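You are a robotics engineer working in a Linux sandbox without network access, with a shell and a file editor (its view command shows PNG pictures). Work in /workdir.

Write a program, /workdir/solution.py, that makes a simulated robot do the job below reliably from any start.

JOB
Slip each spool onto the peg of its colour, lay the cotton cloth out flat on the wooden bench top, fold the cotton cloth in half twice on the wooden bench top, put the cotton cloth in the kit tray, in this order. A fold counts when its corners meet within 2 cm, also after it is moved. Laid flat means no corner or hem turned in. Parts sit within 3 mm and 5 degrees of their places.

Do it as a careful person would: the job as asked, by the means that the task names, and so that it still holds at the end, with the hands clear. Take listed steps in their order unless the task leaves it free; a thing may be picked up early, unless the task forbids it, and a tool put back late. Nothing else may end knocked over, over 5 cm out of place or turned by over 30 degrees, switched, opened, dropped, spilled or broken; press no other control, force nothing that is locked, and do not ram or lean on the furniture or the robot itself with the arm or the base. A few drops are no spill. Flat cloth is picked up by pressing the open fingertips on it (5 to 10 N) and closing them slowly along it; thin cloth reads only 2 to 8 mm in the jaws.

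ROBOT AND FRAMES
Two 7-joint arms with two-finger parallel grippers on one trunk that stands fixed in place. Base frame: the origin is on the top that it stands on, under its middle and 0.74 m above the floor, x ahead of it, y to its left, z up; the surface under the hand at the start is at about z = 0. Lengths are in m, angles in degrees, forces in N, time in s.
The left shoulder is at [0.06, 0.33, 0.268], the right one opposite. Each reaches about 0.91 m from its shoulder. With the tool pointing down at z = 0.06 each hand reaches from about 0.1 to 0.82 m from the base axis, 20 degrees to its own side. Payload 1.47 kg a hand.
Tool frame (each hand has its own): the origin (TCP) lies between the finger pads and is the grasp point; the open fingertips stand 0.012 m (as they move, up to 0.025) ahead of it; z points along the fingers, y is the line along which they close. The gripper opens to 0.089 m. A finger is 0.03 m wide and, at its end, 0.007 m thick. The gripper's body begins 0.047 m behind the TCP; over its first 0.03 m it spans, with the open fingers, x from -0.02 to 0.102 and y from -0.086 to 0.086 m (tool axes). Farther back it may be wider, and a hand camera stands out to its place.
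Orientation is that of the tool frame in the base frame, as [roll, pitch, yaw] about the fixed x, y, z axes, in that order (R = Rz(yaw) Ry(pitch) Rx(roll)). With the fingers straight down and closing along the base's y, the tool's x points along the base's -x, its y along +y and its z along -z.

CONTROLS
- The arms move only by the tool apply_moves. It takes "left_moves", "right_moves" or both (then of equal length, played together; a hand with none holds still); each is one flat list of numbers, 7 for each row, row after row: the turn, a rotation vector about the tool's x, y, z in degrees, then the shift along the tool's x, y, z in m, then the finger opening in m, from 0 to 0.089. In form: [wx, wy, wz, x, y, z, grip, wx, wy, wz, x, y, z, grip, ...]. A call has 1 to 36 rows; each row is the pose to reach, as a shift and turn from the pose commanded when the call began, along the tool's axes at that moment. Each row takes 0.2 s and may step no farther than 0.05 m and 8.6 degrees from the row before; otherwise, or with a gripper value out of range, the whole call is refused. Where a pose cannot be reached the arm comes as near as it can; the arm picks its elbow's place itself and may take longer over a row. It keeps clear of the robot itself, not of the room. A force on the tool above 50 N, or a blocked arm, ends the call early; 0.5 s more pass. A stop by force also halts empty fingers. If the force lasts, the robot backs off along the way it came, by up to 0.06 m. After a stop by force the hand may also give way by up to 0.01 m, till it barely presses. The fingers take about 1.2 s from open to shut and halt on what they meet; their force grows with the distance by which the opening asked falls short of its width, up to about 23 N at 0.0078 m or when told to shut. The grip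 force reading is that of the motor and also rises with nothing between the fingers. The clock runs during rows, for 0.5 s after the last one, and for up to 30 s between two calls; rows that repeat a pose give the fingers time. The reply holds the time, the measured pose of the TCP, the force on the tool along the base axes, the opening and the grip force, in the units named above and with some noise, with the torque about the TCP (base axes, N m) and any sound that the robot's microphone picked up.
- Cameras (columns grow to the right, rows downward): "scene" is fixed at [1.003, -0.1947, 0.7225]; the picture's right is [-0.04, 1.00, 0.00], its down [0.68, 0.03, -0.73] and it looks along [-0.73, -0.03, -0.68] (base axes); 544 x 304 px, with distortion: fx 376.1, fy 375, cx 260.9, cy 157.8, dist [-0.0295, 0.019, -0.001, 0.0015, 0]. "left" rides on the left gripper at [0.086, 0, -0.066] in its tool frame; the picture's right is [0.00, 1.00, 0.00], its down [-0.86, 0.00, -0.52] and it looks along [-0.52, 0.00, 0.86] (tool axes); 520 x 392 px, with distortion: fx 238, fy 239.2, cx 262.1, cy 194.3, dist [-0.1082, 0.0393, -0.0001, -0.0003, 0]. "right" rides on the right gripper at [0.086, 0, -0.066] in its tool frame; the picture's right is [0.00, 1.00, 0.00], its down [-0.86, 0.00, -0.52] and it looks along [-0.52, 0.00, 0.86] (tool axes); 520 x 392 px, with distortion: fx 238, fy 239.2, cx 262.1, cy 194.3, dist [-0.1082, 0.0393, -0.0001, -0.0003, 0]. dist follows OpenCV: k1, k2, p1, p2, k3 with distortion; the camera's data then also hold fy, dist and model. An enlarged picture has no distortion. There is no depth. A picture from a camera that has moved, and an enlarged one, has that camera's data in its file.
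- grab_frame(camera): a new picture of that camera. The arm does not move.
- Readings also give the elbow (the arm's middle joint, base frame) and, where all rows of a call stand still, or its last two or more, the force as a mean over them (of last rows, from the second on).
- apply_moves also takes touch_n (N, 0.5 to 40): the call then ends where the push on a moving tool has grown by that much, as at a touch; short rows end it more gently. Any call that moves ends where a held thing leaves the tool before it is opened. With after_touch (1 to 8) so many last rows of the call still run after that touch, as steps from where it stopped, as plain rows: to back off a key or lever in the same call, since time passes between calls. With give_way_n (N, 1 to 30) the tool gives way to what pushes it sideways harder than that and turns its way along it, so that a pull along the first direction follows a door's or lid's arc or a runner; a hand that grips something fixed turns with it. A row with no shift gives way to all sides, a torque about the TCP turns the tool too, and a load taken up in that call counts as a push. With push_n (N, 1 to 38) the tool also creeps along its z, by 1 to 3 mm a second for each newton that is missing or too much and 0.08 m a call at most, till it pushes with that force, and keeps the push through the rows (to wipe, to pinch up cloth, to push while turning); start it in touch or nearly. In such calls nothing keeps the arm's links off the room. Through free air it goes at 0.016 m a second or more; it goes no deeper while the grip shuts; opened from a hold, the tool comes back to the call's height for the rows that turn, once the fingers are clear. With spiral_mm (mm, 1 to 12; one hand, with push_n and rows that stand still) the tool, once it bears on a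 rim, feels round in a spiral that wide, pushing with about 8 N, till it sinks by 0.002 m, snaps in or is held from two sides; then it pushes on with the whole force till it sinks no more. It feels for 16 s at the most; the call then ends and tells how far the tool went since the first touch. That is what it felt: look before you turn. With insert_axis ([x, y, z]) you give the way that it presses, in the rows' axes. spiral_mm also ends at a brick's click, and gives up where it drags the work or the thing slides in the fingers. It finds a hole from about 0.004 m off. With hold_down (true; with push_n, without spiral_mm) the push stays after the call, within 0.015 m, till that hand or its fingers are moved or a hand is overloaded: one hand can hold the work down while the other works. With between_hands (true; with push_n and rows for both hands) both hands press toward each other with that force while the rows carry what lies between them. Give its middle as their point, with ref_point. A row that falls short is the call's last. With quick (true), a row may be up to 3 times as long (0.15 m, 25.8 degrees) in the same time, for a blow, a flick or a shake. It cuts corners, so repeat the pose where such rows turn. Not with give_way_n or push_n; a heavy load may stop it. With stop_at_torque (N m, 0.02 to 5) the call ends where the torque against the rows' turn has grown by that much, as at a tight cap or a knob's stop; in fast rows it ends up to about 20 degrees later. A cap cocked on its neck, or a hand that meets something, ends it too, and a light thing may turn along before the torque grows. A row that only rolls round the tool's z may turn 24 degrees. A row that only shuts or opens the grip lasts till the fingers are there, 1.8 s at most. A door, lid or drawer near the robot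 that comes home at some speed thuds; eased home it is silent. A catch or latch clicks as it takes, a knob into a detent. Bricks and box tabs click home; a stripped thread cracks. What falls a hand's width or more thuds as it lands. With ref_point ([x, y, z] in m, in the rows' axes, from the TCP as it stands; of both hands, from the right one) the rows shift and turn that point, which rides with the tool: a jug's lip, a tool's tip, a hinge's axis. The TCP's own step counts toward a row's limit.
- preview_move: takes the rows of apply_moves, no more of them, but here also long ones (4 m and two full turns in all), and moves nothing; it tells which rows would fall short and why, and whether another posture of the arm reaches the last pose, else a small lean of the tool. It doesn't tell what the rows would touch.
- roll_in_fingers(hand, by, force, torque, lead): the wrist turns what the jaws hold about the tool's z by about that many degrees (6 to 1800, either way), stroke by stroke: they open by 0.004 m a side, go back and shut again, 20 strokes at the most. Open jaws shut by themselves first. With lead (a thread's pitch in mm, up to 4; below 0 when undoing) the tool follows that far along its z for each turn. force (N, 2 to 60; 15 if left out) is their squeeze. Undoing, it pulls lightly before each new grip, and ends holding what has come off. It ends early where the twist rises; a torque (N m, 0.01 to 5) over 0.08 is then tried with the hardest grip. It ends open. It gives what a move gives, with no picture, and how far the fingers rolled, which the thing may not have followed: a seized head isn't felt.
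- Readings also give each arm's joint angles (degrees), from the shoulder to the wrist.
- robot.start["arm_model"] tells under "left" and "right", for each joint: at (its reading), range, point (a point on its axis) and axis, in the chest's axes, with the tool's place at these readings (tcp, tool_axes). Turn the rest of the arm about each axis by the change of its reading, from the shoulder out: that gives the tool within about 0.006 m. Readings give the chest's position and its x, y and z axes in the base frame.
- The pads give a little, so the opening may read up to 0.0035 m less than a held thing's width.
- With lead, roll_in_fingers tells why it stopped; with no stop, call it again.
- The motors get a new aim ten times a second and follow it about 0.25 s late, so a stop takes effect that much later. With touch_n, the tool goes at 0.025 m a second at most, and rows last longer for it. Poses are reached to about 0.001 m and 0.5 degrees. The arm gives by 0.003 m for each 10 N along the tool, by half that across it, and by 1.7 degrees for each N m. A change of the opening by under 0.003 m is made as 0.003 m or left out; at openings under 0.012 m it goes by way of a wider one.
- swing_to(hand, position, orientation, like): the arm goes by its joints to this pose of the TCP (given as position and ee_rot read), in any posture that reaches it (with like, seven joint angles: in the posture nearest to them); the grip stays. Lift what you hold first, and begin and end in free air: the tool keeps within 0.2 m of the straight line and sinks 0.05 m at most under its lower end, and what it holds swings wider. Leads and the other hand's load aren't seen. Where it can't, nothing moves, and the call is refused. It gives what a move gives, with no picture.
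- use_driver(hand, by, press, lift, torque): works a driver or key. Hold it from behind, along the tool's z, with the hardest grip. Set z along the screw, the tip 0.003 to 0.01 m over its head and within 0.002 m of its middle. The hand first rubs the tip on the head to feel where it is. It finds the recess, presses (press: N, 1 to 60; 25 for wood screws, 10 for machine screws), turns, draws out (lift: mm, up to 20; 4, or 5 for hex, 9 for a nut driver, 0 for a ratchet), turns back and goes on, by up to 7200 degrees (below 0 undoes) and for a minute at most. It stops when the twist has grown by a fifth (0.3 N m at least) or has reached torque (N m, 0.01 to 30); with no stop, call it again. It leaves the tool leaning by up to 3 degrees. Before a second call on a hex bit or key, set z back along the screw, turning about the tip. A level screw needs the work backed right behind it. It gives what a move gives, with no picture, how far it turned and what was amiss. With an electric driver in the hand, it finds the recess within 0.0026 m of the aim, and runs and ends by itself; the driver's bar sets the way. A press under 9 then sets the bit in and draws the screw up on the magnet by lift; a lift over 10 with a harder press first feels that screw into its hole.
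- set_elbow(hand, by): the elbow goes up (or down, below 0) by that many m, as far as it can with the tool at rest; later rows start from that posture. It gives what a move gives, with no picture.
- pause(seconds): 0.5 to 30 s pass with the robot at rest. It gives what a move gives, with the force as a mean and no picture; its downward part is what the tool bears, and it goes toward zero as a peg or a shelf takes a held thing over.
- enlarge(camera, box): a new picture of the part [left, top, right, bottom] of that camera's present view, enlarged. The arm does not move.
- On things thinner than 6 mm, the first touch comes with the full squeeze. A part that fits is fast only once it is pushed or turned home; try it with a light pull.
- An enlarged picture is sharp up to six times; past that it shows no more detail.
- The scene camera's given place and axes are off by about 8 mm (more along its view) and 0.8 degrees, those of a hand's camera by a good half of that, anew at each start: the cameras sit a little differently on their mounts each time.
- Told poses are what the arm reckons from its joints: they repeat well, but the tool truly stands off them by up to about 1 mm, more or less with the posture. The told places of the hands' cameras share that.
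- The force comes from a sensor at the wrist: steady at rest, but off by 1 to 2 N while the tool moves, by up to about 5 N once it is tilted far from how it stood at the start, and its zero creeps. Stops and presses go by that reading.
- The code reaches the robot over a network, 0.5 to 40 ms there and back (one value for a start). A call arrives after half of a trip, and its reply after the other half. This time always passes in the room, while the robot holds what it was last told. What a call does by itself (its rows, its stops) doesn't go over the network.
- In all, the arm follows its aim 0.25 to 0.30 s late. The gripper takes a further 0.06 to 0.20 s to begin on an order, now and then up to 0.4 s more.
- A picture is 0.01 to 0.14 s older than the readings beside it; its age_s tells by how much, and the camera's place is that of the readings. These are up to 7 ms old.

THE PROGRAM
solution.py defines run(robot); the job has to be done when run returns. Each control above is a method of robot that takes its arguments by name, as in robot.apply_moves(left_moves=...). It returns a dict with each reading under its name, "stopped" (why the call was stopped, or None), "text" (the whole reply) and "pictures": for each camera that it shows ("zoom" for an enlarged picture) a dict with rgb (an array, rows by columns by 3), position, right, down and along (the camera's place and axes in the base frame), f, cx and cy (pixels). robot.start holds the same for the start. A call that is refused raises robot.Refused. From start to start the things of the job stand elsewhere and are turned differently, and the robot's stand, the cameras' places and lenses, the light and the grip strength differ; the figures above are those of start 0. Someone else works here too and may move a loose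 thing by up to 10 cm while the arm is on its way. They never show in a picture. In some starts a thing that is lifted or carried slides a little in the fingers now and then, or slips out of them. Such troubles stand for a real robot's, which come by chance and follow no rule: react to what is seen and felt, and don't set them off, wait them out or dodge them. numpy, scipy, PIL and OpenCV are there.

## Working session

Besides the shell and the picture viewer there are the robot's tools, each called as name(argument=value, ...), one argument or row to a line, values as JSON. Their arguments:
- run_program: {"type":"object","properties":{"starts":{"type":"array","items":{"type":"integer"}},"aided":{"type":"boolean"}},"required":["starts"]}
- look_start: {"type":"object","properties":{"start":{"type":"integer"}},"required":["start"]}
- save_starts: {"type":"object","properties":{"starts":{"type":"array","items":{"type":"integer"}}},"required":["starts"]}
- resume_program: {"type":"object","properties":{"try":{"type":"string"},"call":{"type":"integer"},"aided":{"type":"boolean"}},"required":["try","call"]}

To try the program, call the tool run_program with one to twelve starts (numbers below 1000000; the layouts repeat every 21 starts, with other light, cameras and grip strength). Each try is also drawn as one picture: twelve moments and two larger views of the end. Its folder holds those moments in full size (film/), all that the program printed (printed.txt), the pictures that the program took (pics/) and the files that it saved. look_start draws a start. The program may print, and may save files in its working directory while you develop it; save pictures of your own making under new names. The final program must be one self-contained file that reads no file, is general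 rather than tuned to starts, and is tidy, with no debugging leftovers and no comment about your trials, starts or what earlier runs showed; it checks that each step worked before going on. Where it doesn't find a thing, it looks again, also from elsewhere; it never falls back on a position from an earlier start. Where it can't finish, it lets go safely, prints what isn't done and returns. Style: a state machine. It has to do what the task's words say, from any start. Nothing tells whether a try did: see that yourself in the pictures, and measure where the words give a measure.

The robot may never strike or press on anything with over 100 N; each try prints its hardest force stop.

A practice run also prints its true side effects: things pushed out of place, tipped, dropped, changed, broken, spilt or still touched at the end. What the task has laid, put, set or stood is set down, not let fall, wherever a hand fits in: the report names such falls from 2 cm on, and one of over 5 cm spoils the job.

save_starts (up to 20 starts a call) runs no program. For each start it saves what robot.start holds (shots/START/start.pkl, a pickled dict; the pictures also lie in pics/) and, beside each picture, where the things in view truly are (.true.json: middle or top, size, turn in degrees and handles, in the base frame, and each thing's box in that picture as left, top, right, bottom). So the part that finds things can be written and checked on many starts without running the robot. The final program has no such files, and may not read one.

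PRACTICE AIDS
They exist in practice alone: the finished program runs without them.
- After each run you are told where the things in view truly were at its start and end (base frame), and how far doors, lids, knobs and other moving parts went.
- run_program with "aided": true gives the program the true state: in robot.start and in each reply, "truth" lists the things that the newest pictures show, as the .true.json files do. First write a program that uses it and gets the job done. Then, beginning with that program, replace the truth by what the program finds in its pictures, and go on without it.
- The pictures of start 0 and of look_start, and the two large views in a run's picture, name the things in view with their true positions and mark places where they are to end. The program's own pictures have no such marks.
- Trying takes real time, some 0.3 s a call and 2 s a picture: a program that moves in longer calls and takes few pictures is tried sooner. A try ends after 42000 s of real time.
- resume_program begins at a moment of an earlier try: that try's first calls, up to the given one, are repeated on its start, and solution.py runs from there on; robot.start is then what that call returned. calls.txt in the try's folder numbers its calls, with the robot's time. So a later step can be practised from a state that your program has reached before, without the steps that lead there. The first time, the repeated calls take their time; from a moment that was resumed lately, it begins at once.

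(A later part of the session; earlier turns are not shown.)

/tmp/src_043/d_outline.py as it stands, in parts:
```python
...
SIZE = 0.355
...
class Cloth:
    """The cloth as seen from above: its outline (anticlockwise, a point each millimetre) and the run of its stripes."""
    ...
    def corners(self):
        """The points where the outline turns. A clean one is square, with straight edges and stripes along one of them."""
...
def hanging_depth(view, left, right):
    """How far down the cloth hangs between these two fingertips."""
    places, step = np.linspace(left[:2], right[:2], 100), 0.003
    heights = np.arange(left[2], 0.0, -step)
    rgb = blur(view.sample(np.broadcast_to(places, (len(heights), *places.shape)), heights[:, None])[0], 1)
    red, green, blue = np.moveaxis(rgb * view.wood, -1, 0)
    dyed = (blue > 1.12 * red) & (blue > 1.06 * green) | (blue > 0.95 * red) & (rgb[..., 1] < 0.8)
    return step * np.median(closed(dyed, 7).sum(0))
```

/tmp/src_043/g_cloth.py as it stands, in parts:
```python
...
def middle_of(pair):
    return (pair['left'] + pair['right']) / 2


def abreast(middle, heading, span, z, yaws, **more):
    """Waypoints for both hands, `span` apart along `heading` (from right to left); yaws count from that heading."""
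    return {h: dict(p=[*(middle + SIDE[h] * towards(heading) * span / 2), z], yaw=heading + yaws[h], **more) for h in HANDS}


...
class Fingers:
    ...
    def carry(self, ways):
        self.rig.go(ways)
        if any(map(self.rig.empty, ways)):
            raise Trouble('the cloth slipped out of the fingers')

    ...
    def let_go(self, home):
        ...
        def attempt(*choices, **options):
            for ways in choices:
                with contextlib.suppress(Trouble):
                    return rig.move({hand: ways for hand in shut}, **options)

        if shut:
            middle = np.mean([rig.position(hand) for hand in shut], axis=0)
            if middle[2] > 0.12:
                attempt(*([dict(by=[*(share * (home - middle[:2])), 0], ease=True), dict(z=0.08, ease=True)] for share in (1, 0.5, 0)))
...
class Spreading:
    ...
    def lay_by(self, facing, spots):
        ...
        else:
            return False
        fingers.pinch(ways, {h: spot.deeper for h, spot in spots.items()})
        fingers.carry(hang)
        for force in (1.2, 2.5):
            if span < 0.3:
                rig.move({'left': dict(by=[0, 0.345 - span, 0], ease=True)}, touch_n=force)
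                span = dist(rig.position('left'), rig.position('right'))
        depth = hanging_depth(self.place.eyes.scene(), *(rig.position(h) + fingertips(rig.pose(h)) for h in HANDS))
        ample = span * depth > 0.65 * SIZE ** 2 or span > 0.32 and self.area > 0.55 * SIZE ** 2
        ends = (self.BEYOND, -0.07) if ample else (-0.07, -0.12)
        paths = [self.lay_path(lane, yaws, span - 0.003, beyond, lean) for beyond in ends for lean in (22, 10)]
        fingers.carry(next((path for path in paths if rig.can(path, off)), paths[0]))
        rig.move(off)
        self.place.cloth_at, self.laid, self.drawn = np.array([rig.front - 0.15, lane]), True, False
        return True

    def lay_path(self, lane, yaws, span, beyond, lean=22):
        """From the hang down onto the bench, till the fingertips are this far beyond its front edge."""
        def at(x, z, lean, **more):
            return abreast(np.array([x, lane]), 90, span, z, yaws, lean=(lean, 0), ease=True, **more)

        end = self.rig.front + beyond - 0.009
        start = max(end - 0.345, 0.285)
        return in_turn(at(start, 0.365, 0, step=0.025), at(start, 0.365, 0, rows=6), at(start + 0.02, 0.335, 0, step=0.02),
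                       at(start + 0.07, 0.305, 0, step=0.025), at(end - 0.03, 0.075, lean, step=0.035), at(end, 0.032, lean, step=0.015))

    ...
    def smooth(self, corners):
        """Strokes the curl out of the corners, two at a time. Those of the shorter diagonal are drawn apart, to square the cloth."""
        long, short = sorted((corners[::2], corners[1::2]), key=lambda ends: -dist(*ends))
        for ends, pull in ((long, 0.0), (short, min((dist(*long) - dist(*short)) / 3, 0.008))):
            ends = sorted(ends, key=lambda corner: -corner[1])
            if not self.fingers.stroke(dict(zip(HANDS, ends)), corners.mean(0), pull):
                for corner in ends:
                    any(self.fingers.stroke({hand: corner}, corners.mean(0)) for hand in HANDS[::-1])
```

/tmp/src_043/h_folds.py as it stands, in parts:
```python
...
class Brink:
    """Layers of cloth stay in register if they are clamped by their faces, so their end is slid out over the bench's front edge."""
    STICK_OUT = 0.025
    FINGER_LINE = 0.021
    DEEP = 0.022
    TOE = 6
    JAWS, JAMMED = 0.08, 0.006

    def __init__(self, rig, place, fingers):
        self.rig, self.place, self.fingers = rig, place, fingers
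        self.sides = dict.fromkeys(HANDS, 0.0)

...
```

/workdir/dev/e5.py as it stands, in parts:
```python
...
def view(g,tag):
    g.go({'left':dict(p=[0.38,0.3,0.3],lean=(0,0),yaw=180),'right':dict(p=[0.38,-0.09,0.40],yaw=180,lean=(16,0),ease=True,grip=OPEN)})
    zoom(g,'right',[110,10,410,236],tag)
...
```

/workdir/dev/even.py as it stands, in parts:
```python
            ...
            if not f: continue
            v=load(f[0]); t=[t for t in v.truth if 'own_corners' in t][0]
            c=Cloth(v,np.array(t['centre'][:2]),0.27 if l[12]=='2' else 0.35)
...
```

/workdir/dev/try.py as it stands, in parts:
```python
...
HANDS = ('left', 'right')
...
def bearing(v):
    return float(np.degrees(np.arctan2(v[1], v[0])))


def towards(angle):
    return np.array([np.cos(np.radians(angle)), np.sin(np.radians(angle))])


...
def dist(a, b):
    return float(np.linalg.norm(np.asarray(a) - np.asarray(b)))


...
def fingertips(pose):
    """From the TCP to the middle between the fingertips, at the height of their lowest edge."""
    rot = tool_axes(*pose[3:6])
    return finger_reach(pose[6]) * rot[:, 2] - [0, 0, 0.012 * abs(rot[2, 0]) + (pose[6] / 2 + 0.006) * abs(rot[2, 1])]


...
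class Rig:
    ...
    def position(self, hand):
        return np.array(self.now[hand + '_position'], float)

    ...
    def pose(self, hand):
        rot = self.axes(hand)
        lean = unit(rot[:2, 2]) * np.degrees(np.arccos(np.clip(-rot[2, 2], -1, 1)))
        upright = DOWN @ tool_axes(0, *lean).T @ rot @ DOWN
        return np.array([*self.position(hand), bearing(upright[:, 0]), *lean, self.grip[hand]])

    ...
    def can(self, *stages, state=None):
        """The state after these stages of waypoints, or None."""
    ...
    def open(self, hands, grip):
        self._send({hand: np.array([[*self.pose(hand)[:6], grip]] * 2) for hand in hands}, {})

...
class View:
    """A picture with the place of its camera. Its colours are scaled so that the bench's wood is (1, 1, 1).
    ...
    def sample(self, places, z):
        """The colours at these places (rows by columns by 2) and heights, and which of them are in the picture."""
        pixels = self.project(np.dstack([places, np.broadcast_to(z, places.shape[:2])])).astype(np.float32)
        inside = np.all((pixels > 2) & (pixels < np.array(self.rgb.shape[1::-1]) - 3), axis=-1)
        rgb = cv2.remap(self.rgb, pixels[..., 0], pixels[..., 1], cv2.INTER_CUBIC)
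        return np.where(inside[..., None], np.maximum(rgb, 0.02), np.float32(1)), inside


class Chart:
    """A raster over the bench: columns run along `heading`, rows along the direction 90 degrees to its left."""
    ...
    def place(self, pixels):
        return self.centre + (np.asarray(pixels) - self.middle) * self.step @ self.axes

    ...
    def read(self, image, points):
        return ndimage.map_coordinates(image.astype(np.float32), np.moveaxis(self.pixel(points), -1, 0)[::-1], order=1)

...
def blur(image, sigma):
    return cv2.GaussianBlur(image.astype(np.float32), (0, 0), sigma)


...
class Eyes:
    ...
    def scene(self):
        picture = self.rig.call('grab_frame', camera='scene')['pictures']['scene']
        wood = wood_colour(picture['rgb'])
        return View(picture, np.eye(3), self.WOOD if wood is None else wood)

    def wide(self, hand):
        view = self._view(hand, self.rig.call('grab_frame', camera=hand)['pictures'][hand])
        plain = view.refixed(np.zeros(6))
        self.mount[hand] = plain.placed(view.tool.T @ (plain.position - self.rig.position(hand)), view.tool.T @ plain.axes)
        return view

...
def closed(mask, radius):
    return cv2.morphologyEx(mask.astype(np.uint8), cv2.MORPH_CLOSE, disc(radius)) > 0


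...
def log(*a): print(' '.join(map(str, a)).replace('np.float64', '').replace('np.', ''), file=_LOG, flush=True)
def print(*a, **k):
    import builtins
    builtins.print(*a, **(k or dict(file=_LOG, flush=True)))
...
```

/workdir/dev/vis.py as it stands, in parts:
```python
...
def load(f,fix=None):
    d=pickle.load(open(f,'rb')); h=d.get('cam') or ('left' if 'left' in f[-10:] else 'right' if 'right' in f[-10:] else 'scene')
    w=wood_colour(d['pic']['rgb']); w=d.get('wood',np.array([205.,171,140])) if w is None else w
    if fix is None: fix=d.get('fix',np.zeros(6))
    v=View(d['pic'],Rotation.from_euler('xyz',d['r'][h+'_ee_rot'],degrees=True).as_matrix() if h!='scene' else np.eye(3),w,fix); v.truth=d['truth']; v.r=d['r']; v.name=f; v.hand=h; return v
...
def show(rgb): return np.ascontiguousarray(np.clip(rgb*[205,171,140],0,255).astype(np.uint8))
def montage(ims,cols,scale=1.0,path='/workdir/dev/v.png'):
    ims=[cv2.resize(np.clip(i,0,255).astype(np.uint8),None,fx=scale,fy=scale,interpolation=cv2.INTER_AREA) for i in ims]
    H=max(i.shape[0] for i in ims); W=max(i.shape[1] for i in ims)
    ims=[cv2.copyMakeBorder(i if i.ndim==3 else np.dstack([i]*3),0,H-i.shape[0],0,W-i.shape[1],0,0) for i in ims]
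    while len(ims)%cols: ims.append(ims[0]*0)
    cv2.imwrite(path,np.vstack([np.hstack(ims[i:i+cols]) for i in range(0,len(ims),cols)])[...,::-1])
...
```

View /workdir/dev/v.png

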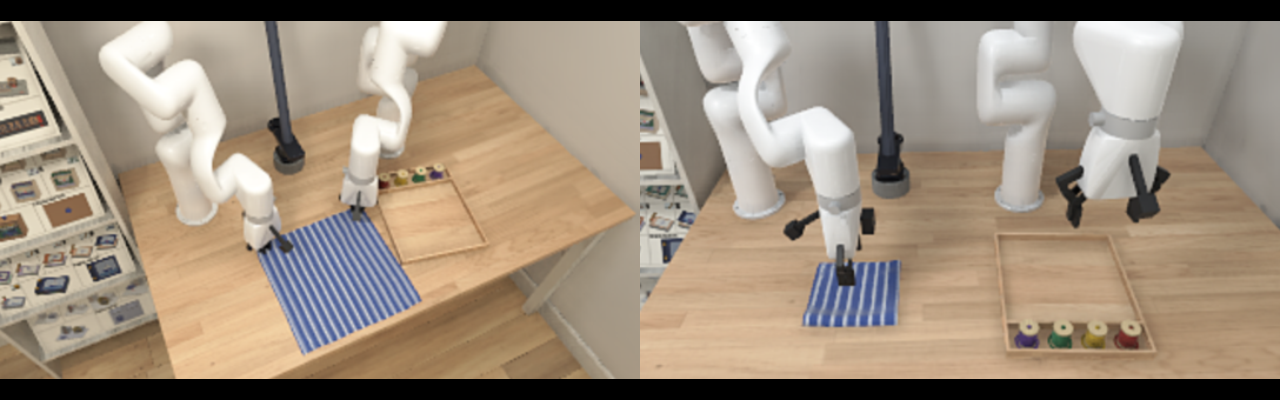

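```bash
cd /workdir; cat > dev/shear.py <<'E'
import sys,glob,re,numpy as np
T=lambda l:np.array(eval(re.search(r'(\[\[.*?\]\])',l)[1]),float)
def sk(C):
    C=C[:,:2]; u=(C[1]-C[0]+C[2]-C[3])/2; v=(C[3]-C[0]+C[2]-C[1])/2; return u@v/np.linalg.norm(u)
for run in sys.argv[1:]:
  for d in sorted(glob.glob(f'/workdir/runs/{run}_start*')):
    L=open(d+'/log.txt').read().split('\n')
    for i,l in enumerate(L):
        if not l.startswith('STATE smooth'): continue
        a,sa=([x for x in L[:i] if x.startswith(k)][-1] for k in ('TRUE inspect','SEEN')); b,sb=(next(x for x in L[i:] if x.startswith(k)) for k in ('TRUE inspect','SEEN'))
        j=L.index(b,i); pulls=[(eval(x[7:])[0],len(eval(x[7:])[1]),eval(x[7:])[3]) for x in L[i:j] if x.startswith('STROKE (True')]
        nxt=[x for x in L[j:] if x.startswith('TRUE inspect')][1:2]
        D=lambda C:[round(np.linalg.norm(C[0]-C[2])),round(np.linalg.norm(C[1]-C[3]))]
        print(d[-12:].replace('start',''),'true',D(T(a)),T(a)[:,2].astype(int).tolist(),'->',D(T(b)),T(b)[:,2].astype(int).tolist(),'skew true',round(sk(T(a))),round(sk(T(b))),'seen',abs(round(sk(T(sa)))),abs(round(sk(T(sb)))),[p[1:] for p in pulls],sa.split('gaps')[1][2:-12],sb.split('gaps')[1][2:])
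E
python3 dev/shear.py 041 042 043; grep -E "TROUBLE|^TRUE inspect[12]" runs/042_start120/log.txt | cut -c1-170
```

```text
041_105 true [505, 496] [4, 1, 1, 3] -> [506, 496] [4, 1, 1, 3] skew true 6 7 seen 9 9 [(2, 0), (1, 0), (1, 0)]  [3, 3, 1, 0  [3, 2, 1, 1]) -> fold_once
041_106 true [504, 487] [1, 9, 1, 1] -> [506, 492] [1, 9, 1, 1] skew true 12 10 seen 9 7 [(2, 0), (2, 4)]  [2, 6, 2, 4  [0, 5, 1, 0]) -> fold_once
041_107 true [506, 490] [1, 5, 2, 1] -> [505, 495] [1, 4, 1, 1] skew true 11 7 seen 12 8 [(2, 0), (2, 5)]  [4, 3, 1, 4  [3, 3, 1, 2]) -> fold_once
041_108 true [505, 496] [1, 4, 1, 2] -> [504, 497] [1, 4, 1, 2] skew true 7 5 seen 4 3 [(2, 0), (2, 2)]  [4, 3, 1, 2  [4, 3, 1, 2]) -> fold_once
041_110 true [502, 494] [1, 1, 1, 1] -> [501, 494] [1, 1, 1, 1] skew true 6 5 seen 5 4 [(2, 0), (2, 2)]  [4, 5, 3, 1  [4, 4, 2, 2]) -> fold_once
041_111 true [506, 494] [1, 7, 2, 8] -> [506, 496] [1, 6, 2, 8] skew true 8 7 seen 5 3 [(2, 0), (2, 2)]  [2, 4, 1, 1  [2, 4, 2, 2]) -> fold_once
041_112 true [502, 498] [1, 1, 1, 1] -> [502, 498] [1, 1, 1, 1] skew true 3 3 seen 3 2 [(2, 0), (2, 1)]  [1, 3, 1, 3  [4, 5, 0, 3]) -> spread
041_112 true [502, 501] [1, 1, 8, 5] -> [502, 501] [1, 1, 7, 5] skew true 0 0 seen 0 1 [(2, 0), (2, 0)]  [1, 3, 0, 1  [1, 3, 0, 1]) -> fold_once
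041_113 true [503, 496] [2, 1, 1, 1] -> [503, 496] [2, 1, 1, 1] skew true 5 5 seen 3 2 [(2, 0), (2, 1)]  [4, 5, 3, 1  [3, 5, 3, 1]) -> fold_once
041_115 true [503, 490] [1, 1, 1, 1] -> [502, 494] [1, 1, 1, 1] skew true 10 6 seen 7 4 [(2, 0), (2, 3)]  [5, 5, 1, 4  [5, 5, 1, 3]) -> fold_once
041_115 true [503, 494] [4, 1, 1, 12] -> [502, 496] [4, 1, 1, 11] skew true 6 4 seen 4 3 [(2, 0), (2, 1)]  [2, 5, 2, 2  [3, 3, 2, 2]) -> fold_once
041_117 true [504, 491] [1, 8, 1, 5] -> [503, 494] [1, 7, 1, 4] skew true 9 7 seen 4 3 [(2, 0), (2, 2)]  [3, 3, 1, 2  [3, 4, 0, 1]) -> fold_once
041_124 true [503, 488] [1, 5, 1, 1] -> [503, 492] [1, 4, 1, 1] skew true 11 8 seen 6 6 [(2, 0), (2, 3)]  [2, 6, 2, 4  [3, 5, 1, 2]) -> fold_once
041_272 true [507, 492] [1, 10, 1, 1] -> [507, 499] [1, 10, 1, 1] skew true 10 6 seen 11 6 [(2, 0), (2, 5)]  [5, 4, 0, 1  [4, 3, 0, 1]) -> fold_once
042_109 true [500, 488] [1, 1, 1, 1] -> [498, 491] [1, 1, 1, 1] skew true 8 5 seen 8 7 [(2, 0), (2, 4)]  [5, 6, 4, 6  [5, 5, 5, 4]) -> fold_once
042_109 true [501, 494] [1, 8, 1, 1] -> [501, 494] [1, 8, 1, 1] skew true 6 6 seen 3 2 [(2, 0), (2, 1)]  [5, 7, 1, 1  [5, 7, 1, 1]) -> fold_once
042_114 true [503, 503] [1, 1, 1, 3] -> [503, 503] [1, 1, 1, 3] skew true 0 0 seen 2 2 [(2, 0), (2, 1)]  [2, 5, 0, 1  [2, 5, 0, 1]) -> fold_once
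042_114 true [498, 491] [13, 3, 1, 6] -> [500, 492] [10, 4, 1, 6] skew true 5 6 seen 5 5 [(2, 0), (2, 2)]  [5, 4, 1, 0  [6, 3, 0, 0]) -> fold_once
042_118 true [503, 502] [3, 1, 1, 1] -> [503, 502] [1, 1, 1, 1] skew true 1 1 seen 0 49 [(2, 0), (2, 0)]  [1, 4, 1, 1  [0, 2, 2, 39]) -> spread
042_118 true [495, 501] [1, 1, 1, 1] -> [495, 502] [1, 1, 1, 1] skew true -4 -5 seen 1 1 [(2, 0), (2, 0)]  [2, 4, 8, 1  [2, 3, 8, 1]) -> haul
042_118 true [500, 499] [1, 1, 8, 2] -> [500, 502] [1, 1, 7, 1] skew true 0 -1 seen 3 4 [(2, 0), (2, 2)]  [3, 3, 4, 2  [3, 3, 3, 2]) -> fold_once
042_119 true [506, 497] [1, 1, 1, 1] -> [505, 500] [1, 1, 1, 1] skew true 6 3 seen 5 5 [(2, 0), (2, 3)]  [3, 3, 0, 2  [2, 3, 0, 2]) -> fold_once
042_120 true [500, 488] [1, 2, 1, 1] -> [499, 491] [1, 2, 1, 1] skew true 8 6 seen 7 5 [(2, 0), (2, 3)]  [5, 5, 3, 3  [4, 4, 2, 4]) -> fold_once
042_120 true [504, 501] [2, 1, 1, 1] -> [503, 501] [2, 1, 1, 1] skew true 2 2 seen 1 1 [(2, 0), (2, 0)]  [3, 3, 3, 1  [3, 3, 3, 1]) -> fold_once
042_121 true [503, 499] [1, 2, 2, 1] -> [503, 499] [1, 2, 1, 1] skew true 3 3 seen 5 3 [(2, 0), (2, 2)]  [4, 5, 1, 2  [3, 4, 1, 1]) -> fold_once
042_122 true [506, 496] [1, 5, 1, 1] -> [506, 497] [1, 4, 1, 1] skew true 7 7 seen 6 6 [(2, 0), (2, 3)]  [2, 4, 0, 0  [2, 4, 1, 0]) -> fold_once
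042_123 true [507, 491] [1, 15, 1, 1] -> [506, 494] [1, 11, 1, 1] skew true 12 8 seen 7 6 [(2, 0), (2, 3)]  [1, 3, 0, 0  [1, 3, 1, 0]) -> fold_once
042_129 true [503, 497] [1, 8, 1, 1] -> [503, 499] [1, 6, 1, 1] skew true 5 4 seen 4 1 [(2, 0), (2, 1)]  [2, 5, 3, 2  [2, 5, 2, 2]) -> fold_once
042_145 true [506, 492] [1, 4, 1, 1] -> [506, 493] [1, 4, 1, 1] skew true 10 9 seen 4 4 [(2, 0), (2, 2)]  [2, 7, 1, 3  [2, 6, 1, 3]) -> fold_once
042_293 true [507, 491] [1, 9, 1, 1] -> [508, 497] [1, 9, 1, 1] skew true 12 7 seen 11 5 [(2, 0), (2, 5)]  [5, 4, 1, 1  [3, 3, 1, 1]) -> fold_once
043_126 true [503, 491] [1, 1, 1, 1] -> [504, 491] [1, 1, 1, 1] skew true 9 9 seen 7 6 [(1, 0), (1, 0), (2, 3)]  [3, 3, 7, 4  [3, 3, 6, 4]) -> fold_once
043_127 true [496, 489] [1, 10, 1, 1] -> [496, 493] [1, 9, 1, 1] skew true 6 3 seen 6 4 [(2, 0), (2, 2)]  [10, 7, 0, 2  [10, 5, 0, 0]) -> spread
043_127 true [505, 491] [1, 3, 1, 1] -> [505, 495] [1, 3, 1, 1] skew true 10 7 seen 3 1 [(2, 0), (2, 1)]  [4, 3, 7, 1  [4, 3, 5, 1]) -> fold_once
043_128 true [503, 489] [1, 1, 2, 11] -> [503, 491] [1, 1, 2, 11] skew true 10 8 seen 4 4 [(2, 0), (2, 2)]  [4, 3, 0, 5  [4, 3, 1, 4]) -> fold_once
043_131 true [500, 486] [1, 9, 3, 10] -> [501, 491] [1, 7, 3, 6] skew true 10 7 seen 4 3 [(2, 0), (2, 2)]  [2, 1, 10, 1  [2, 1, 7, 1]) -> fold_once
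043_132 true [503, 488] [2, 16, 4, 1] -> [503, 492] [1, 13, 5, 1] skew true 11 8 seen 5 5 [(2, 0), (2, 2)]  [5, 3, 3, 3  [4, 3, 0, 3]) -> haul
043_133 true [505, 493] [1, 1, 1, 1] -> [506, 499] [1, 1, 1, 1] skew true 9 5 seen 10 8 [(2, 0), (2, 5)]  [5, 4, 1, 2  [4, 2, 0, 1]) -> fold_once
043_134 true [504, 489] [1, 1, 2, 7] -> [504, 494] [1, 1, 2, 7] skew true 10 6 seen 10 7 [(2, 0), (2, 5)]  [1, 8, 4, 1  [1, 8, 3, 0]) -> fold_once
043_137 true [503, 481] [1, 18, 1, 1] -> [503, 491] [1, 13, 1, 1] skew true 16 8 seen 16 12 [(2, 0), (2, 8)]  [7, 3, 3, 1  [6, 2, 3, 3]) -> fold_once
043_138 true [504, 487] [1, 9, 1, 5] -> [503, 489] [1, 8, 1, 5] skew true 13 10 seen 6 5 [(2, 0), (2, 2)]  [2, 6, 2, 4  [2, 6, 2, 2]) -> fold_once
043_140 true [506, 496] [1, 1, 1, 1] -> [506, 497] [1, 1, 1, 1] skew true 7 6 seen 5 5 [(2, 0), (2, 2)]  [1, 6, 0, 3  [1, 4, 1, 2]) -> fold_once
043_150 true [502, 478] [1, 19, 1, 1] -> [502, 494] [1, 11, 1, 1] skew true 17 5 seen 8 4 [(2, 0), (2, 3)]  [4, 4, 3, 10  [3, 3, 3, 2]) -> fold_once
TRUE inspect1 call 177 [[556, -204, 2], [553, -204, 1], [197, -204, 2], [207, -204, 3]] open 0.5 top 0.012 spread [10, 359]
TRUE inspect1 call 185 [[594, -203, 0], [590, -203, -2], [233, -206, 2], [244, -205, 3]] open 0.51 top 0.012 spread [11, 361]
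TROUBLE there is no way to make the second fold ['fold_twice:1967', 'second:1802'] arms(12, 6)-16
TRUE inspect1 call 187 [[594, -203, 0], [590, -203, -2], [233, -206, 2], [244, -205, 3]] open 0.51 top 0.012 spread [11, 361]
TROUBLE there is no way to make the second fold ['fold_twice:1967', 'second:1802'] arms(12, 6)-16
TRUE inspect1 call 189 [[594, -203, 0], [590, -203, -2], [233, -206, 2], [244, -205, 3]] open 0.51 top 0.012 spread [11, 361]
TROUBLE there is no way to make the second fold ['fold_twice:1967', 'second:1802'] arms(12, 6)-16
TRUE inspect1 call 191 [[594, -203, 0], [590, -203, -2], [233, -206, 2], [244, -205, 3]] open 0.51 top 0.012 spread [11, 361]
TRUE inspect1 call 288 [[559, -205, 2], [555, -205, 1], [198, -205, 1], [205, -205, 2]] open 0.51 top 0.012 spread [7, 361]
TRUE inspect1 call 296 [[595, -203, -4], [590, -204, -5], [234, -207, 1], [242, -206, 2]] open 0.52 top 0.011 spread [8, 361]
TRUE inspect2 call 314 [[237, -206, 3], [239, -206, 5], [235, -207, 1], [241, -206, 2]] open 0.26 top 0.016 spread [3, 6]
TRUE inspect2 call 324 [[568, -41, 3], [561, -41, 5], [570, -40, 1], [564, -41, 2]] open 0.27 top 0.019 spread [4, 10]
TRUE inspect2 call 331 [[593, -40, -2], [587, -39, 5], [590, -39, -12], [590, -40, -2]] open 0.26 top 0.019 spread [8, 17]
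TRUE inspect2 call 382 [[415, 362, 15], [413, 360, 21], [418, 362, 7], [412, 363, 16]] open 0.23 top 0.029 spread [6, 15]
```

```bash
cd /workdir/dev; cat > hang2.py <<'E'
from vis import *
def parts(view,left,right):
    places, step = np.linspace(left[:2], right[:2], 100), 0.003
    heights = np.arange(left[2], 0.0, -step)
    rgb = blur(view.sample(np.broadcast_to(places, (len(heights), *places.shape)), heights[:, None])[0], 1)
    red, green, blue = np.moveaxis(rgb * view.wood, -1, 0)
    dyed = closed((blue > 1.12 * red) & (blue > 1.06 * green) | (blue > 0.95 * red) & (rgb[..., 1] < 0.8),7)
    labels=ndimage.label(dyed)[0]; cloth=labels==np.bincount(labels.ravel(),dyed.ravel()).argmax(); cloth&=dyed
    return rgb,cloth,step*np.median(dyed.sum(0)),step*np.median((cloth*np.arange(len(cloth))[:,None]).max(0))
ims=[];R=[]
for f in sorted(glob.glob('/workdir/runs/04[1-3]_start*/k*hang_scene.pkl')):
    d=pickle.load(open(f,'rb'))
    if 'tips' not in d: continue
    v=View(d['pic'],np.eye(3),d['wood']); rgb,m,a,b=parts(v,*d['tips']); c=np.array([t for t in d['truth'] if 'own_corners' in t][0]['own_corners']) if any('own_corners' in t for t in d['truth'] or []) else np.zeros((4,3))
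    side=abs(bearing(v.position[:2]-(d['tips'][0]+d['tips'][1])[:2]/2)); R.append((a,b,side))
    if abs(a-b)>0.045 and not 60<side<120:
        im=show(rgb); im=cv2.resize(im,None,fx=1.6,fy=1.6); cv2.drawContours(im,cv2.findContours(cv2.resize(m.astype(np.uint8),im.shape[1::-1]),0,1)[0],-1,(0,255,0),1); cv2.putText(im,f"{f.split('start')[1][:3]} {a:.2f} {b:.2f} {side:.0f}",(1,185),0,0.42,(255,0,0),1); ims.append(im)
R=np.array(R); fr=(R[:,2]<60)|(R[:,2]>120); print(len(R),fr.sum(),np.percentile((R[fr,1]-R[fr,0]),[5,25,50,75,95]),len(ims))
montage(ims[:45],9,1.0)
E
python3 hang2.py
```

```text
172 126 [-0.003 -0.003 -0.003 -0.003  0.006] 0Traceback (most recent call last):
  File "/workdir/dev/hang2.py", line 19, in <module>
    montage(ims[:45],9,1.0)
    ~~~~~~~^^^^^^^^^^^^^^^^
  File "/workdir/dev/vis.py", line 14, in montage
    H=max(i.shape[0] for i in ims); W=max(i.shape[1] for i in ims)
ValueError: max() iterable argument is empty
```

View /workdir/dev/v.png

```text
The path /workdir/dev/v.png does not exist. Please provide a valid path.
```

```bash
cd /workdir; python3 - <<'E'
import re
def sub(f,a,b):
    s=open(f).read(); assert s.count(a)==1,(f,a,s.count(a)); open(f,'w').write(s.replace(a,b))
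sub('src/d_outline.py','''    dyed = (blue > 1.12 * red) & (blue > 1.06 * green) | (blue > 0.95 * red) & (rgb[..., 1] < 0.8)
    return step * np.median(closed(dyed, 7).sum(0))
''','''    dyed = closed((blue > 1.12 * red) & (blue > 1.06 * green) | (blue > 0.95 * red) & (rgb[..., 1] < 0.8), 7)
    blobs = ndimage.label(dyed)[0]
    cloth = dyed & (blobs == np.bincount(blobs.ravel(), dyed.ravel()).argmax())
    return np.median((cloth * (left[2] + step - heights[:, None])).max(0))


def rear_edge(view, near):
    """The x of the cloth's rear edge, a little to the left of this corner."""
    chart = Chart(near + [0.008, 0.02], [0.022, 0.012], 0.001)
    rgb = view.sample(chart.points, 0.0)[0]
    covered = (rgb[..., 2] > 1.5 * rgb[..., 0]).mean(0) > 0.4
    return chart.points[0, covered.argmax(), 0] if covered.any() else near[0]
''')
sub('src/h_folds.py','''        with contextlib.suppress(Trouble):
            for seen in Cloth(self.place.eyes.wide('right'), corner, 0.075).corners():
                if seen.clean > 0.2 and dist(seen.place, corner) < 0.03:
                    return np.clip(seen.place[0] - corner[0], 0.0, 0.024)
        return 0.005
''','''        return np.clip(rear_edge(self.place.eyes.wide('right'), corner) - corner[0], -0.004, 0.024)
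''')
sub('src/g_cloth.py','min((dist(*long) - dist(*short)) / 3, 0.008)','min(0.7 * (dist(*long) - dist(*short)) + 0.002, 0.012)')
sub('src/g_cloth.py','''        depth = hanging_depth(self.place.eyes.scene(), *(rig.position(h) + fingertips(rig.pose(h)) for h in HANDS))
        ample = span * depth >''','''        ample = span * self.depth(span, yaws) >''')
sub('src/g_cloth.py','''    def lay_path(self,''','''    def depth(self, span, yaws):
        """How far down the held cloth hangs. If the fixed camera sees it edge on, it is turned towards that for a moment."""
        rig, view = self.rig, self.place.eyes.scene()
        middle = middle_of({h: rig.position(h) for h in HANDS})
        aside, back = bearing(view.position - middle), None
        for turn in (40, 30, 20) if 60 < abs(aside) < 125 else ():
            there, back = (abreast(middle[:2] + [span / 2 * towards(angle)[1], 0], 90 + np.sign(aside) * angle, span - 0.004, 0.375, yaws,
                                   lean=(0, 0), step=0.02, ease=True) for angle in (turn, 0))
            if rig.can(there, back):
                self.fingers.carry({h: [way, dict(rows=8)] for h, way in there.items()})
                view = self.place.eyes.scene()
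                break
            back = None
        depth = hanging_depth(view, *(rig.position(h) + fingertips(rig.pose(h)) for h in HANDS))
        if back:
            self.fingers.carry(back)
        return depth

    def lay_path(self,''')
sub('src/h_folds.py','''    STICK_OUT = 0.025
''','''    STICK_OUT = {SIZE: 0.025, SIZE / 2: 0.028}
''')
E
grep -n "STICK_OUT\|\.ideal(\|\.ready(\|\.bring(\|\.ends(" src/*.py dev/*.py | grep -v "dev/try\|dev/e[0-9]"
```

```text
src/h_folds.py:33:    STICK_OUT = {SIZE: 0.025, SIZE / 2: 0.028}
src/h_folds.py:59:        return all(-0.0075 < self.stick_out(corner) - self.STICK_OUT < 0.0075 + 0.005 * tries for corner in front.values())
src/h_folds.py:63:        x = self.rig.front + self.STICK_OUT
src/h_folds.py:73:        shift = self.STICK_OUT + max(slant / 2 - 0.004, 0) - out + inset * (run[0] - 1)
src/h_folds.py:176:        ends = (self.brink.ideal(lane + off, SIZE + 0.008) for off in (-0.012, 0.012))
src/h_folds.py:218:        fronts = (brink.ideal(lane + off, SIZE / 2)[1] for off in (-0.01, 0.01))
src/i_job.py:70:        self.ends = self.brink.ends(self.corners, SIZE if self.form == 'strip' else SIZE / 2)
src/i_job.py:73:        if not self.brink.ready(self.ends[1], tries=self.steps[-2:].count('bring_out')):
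src/i_job.py:92:        self.brink.bring(*self.ends)
dev/kinT.py:8:    lane=job.place.lanes(0.29,0.13)[0]; front=job.brink.ideal(lane,SIZE/2)[1]; hover,*more=job.brink.stages(front); st0=rig.stance(hover); st0=st0 and rig.can(*more,state=st0)
dev/kinU.py:18:    lane=job.place.lanes(0.29,0.13)[0]; front=job.brink.ideal(lane,SIZE/2)[1]; hover,*more=job.brink.stages(front); st0=rig.stance(hover); st0=st0 and rig.can(*more,state=st0)
dev/kinV.py:15:    lane=job.place.lanes(0.29,0.13)[0]; front=job.brink.ideal(lane,SIZE/2)[1]; hover,*more=job.brink.stages(front); st0=rig.stance(hover); st0=st0 and rig.can(*more,state=st0)
```

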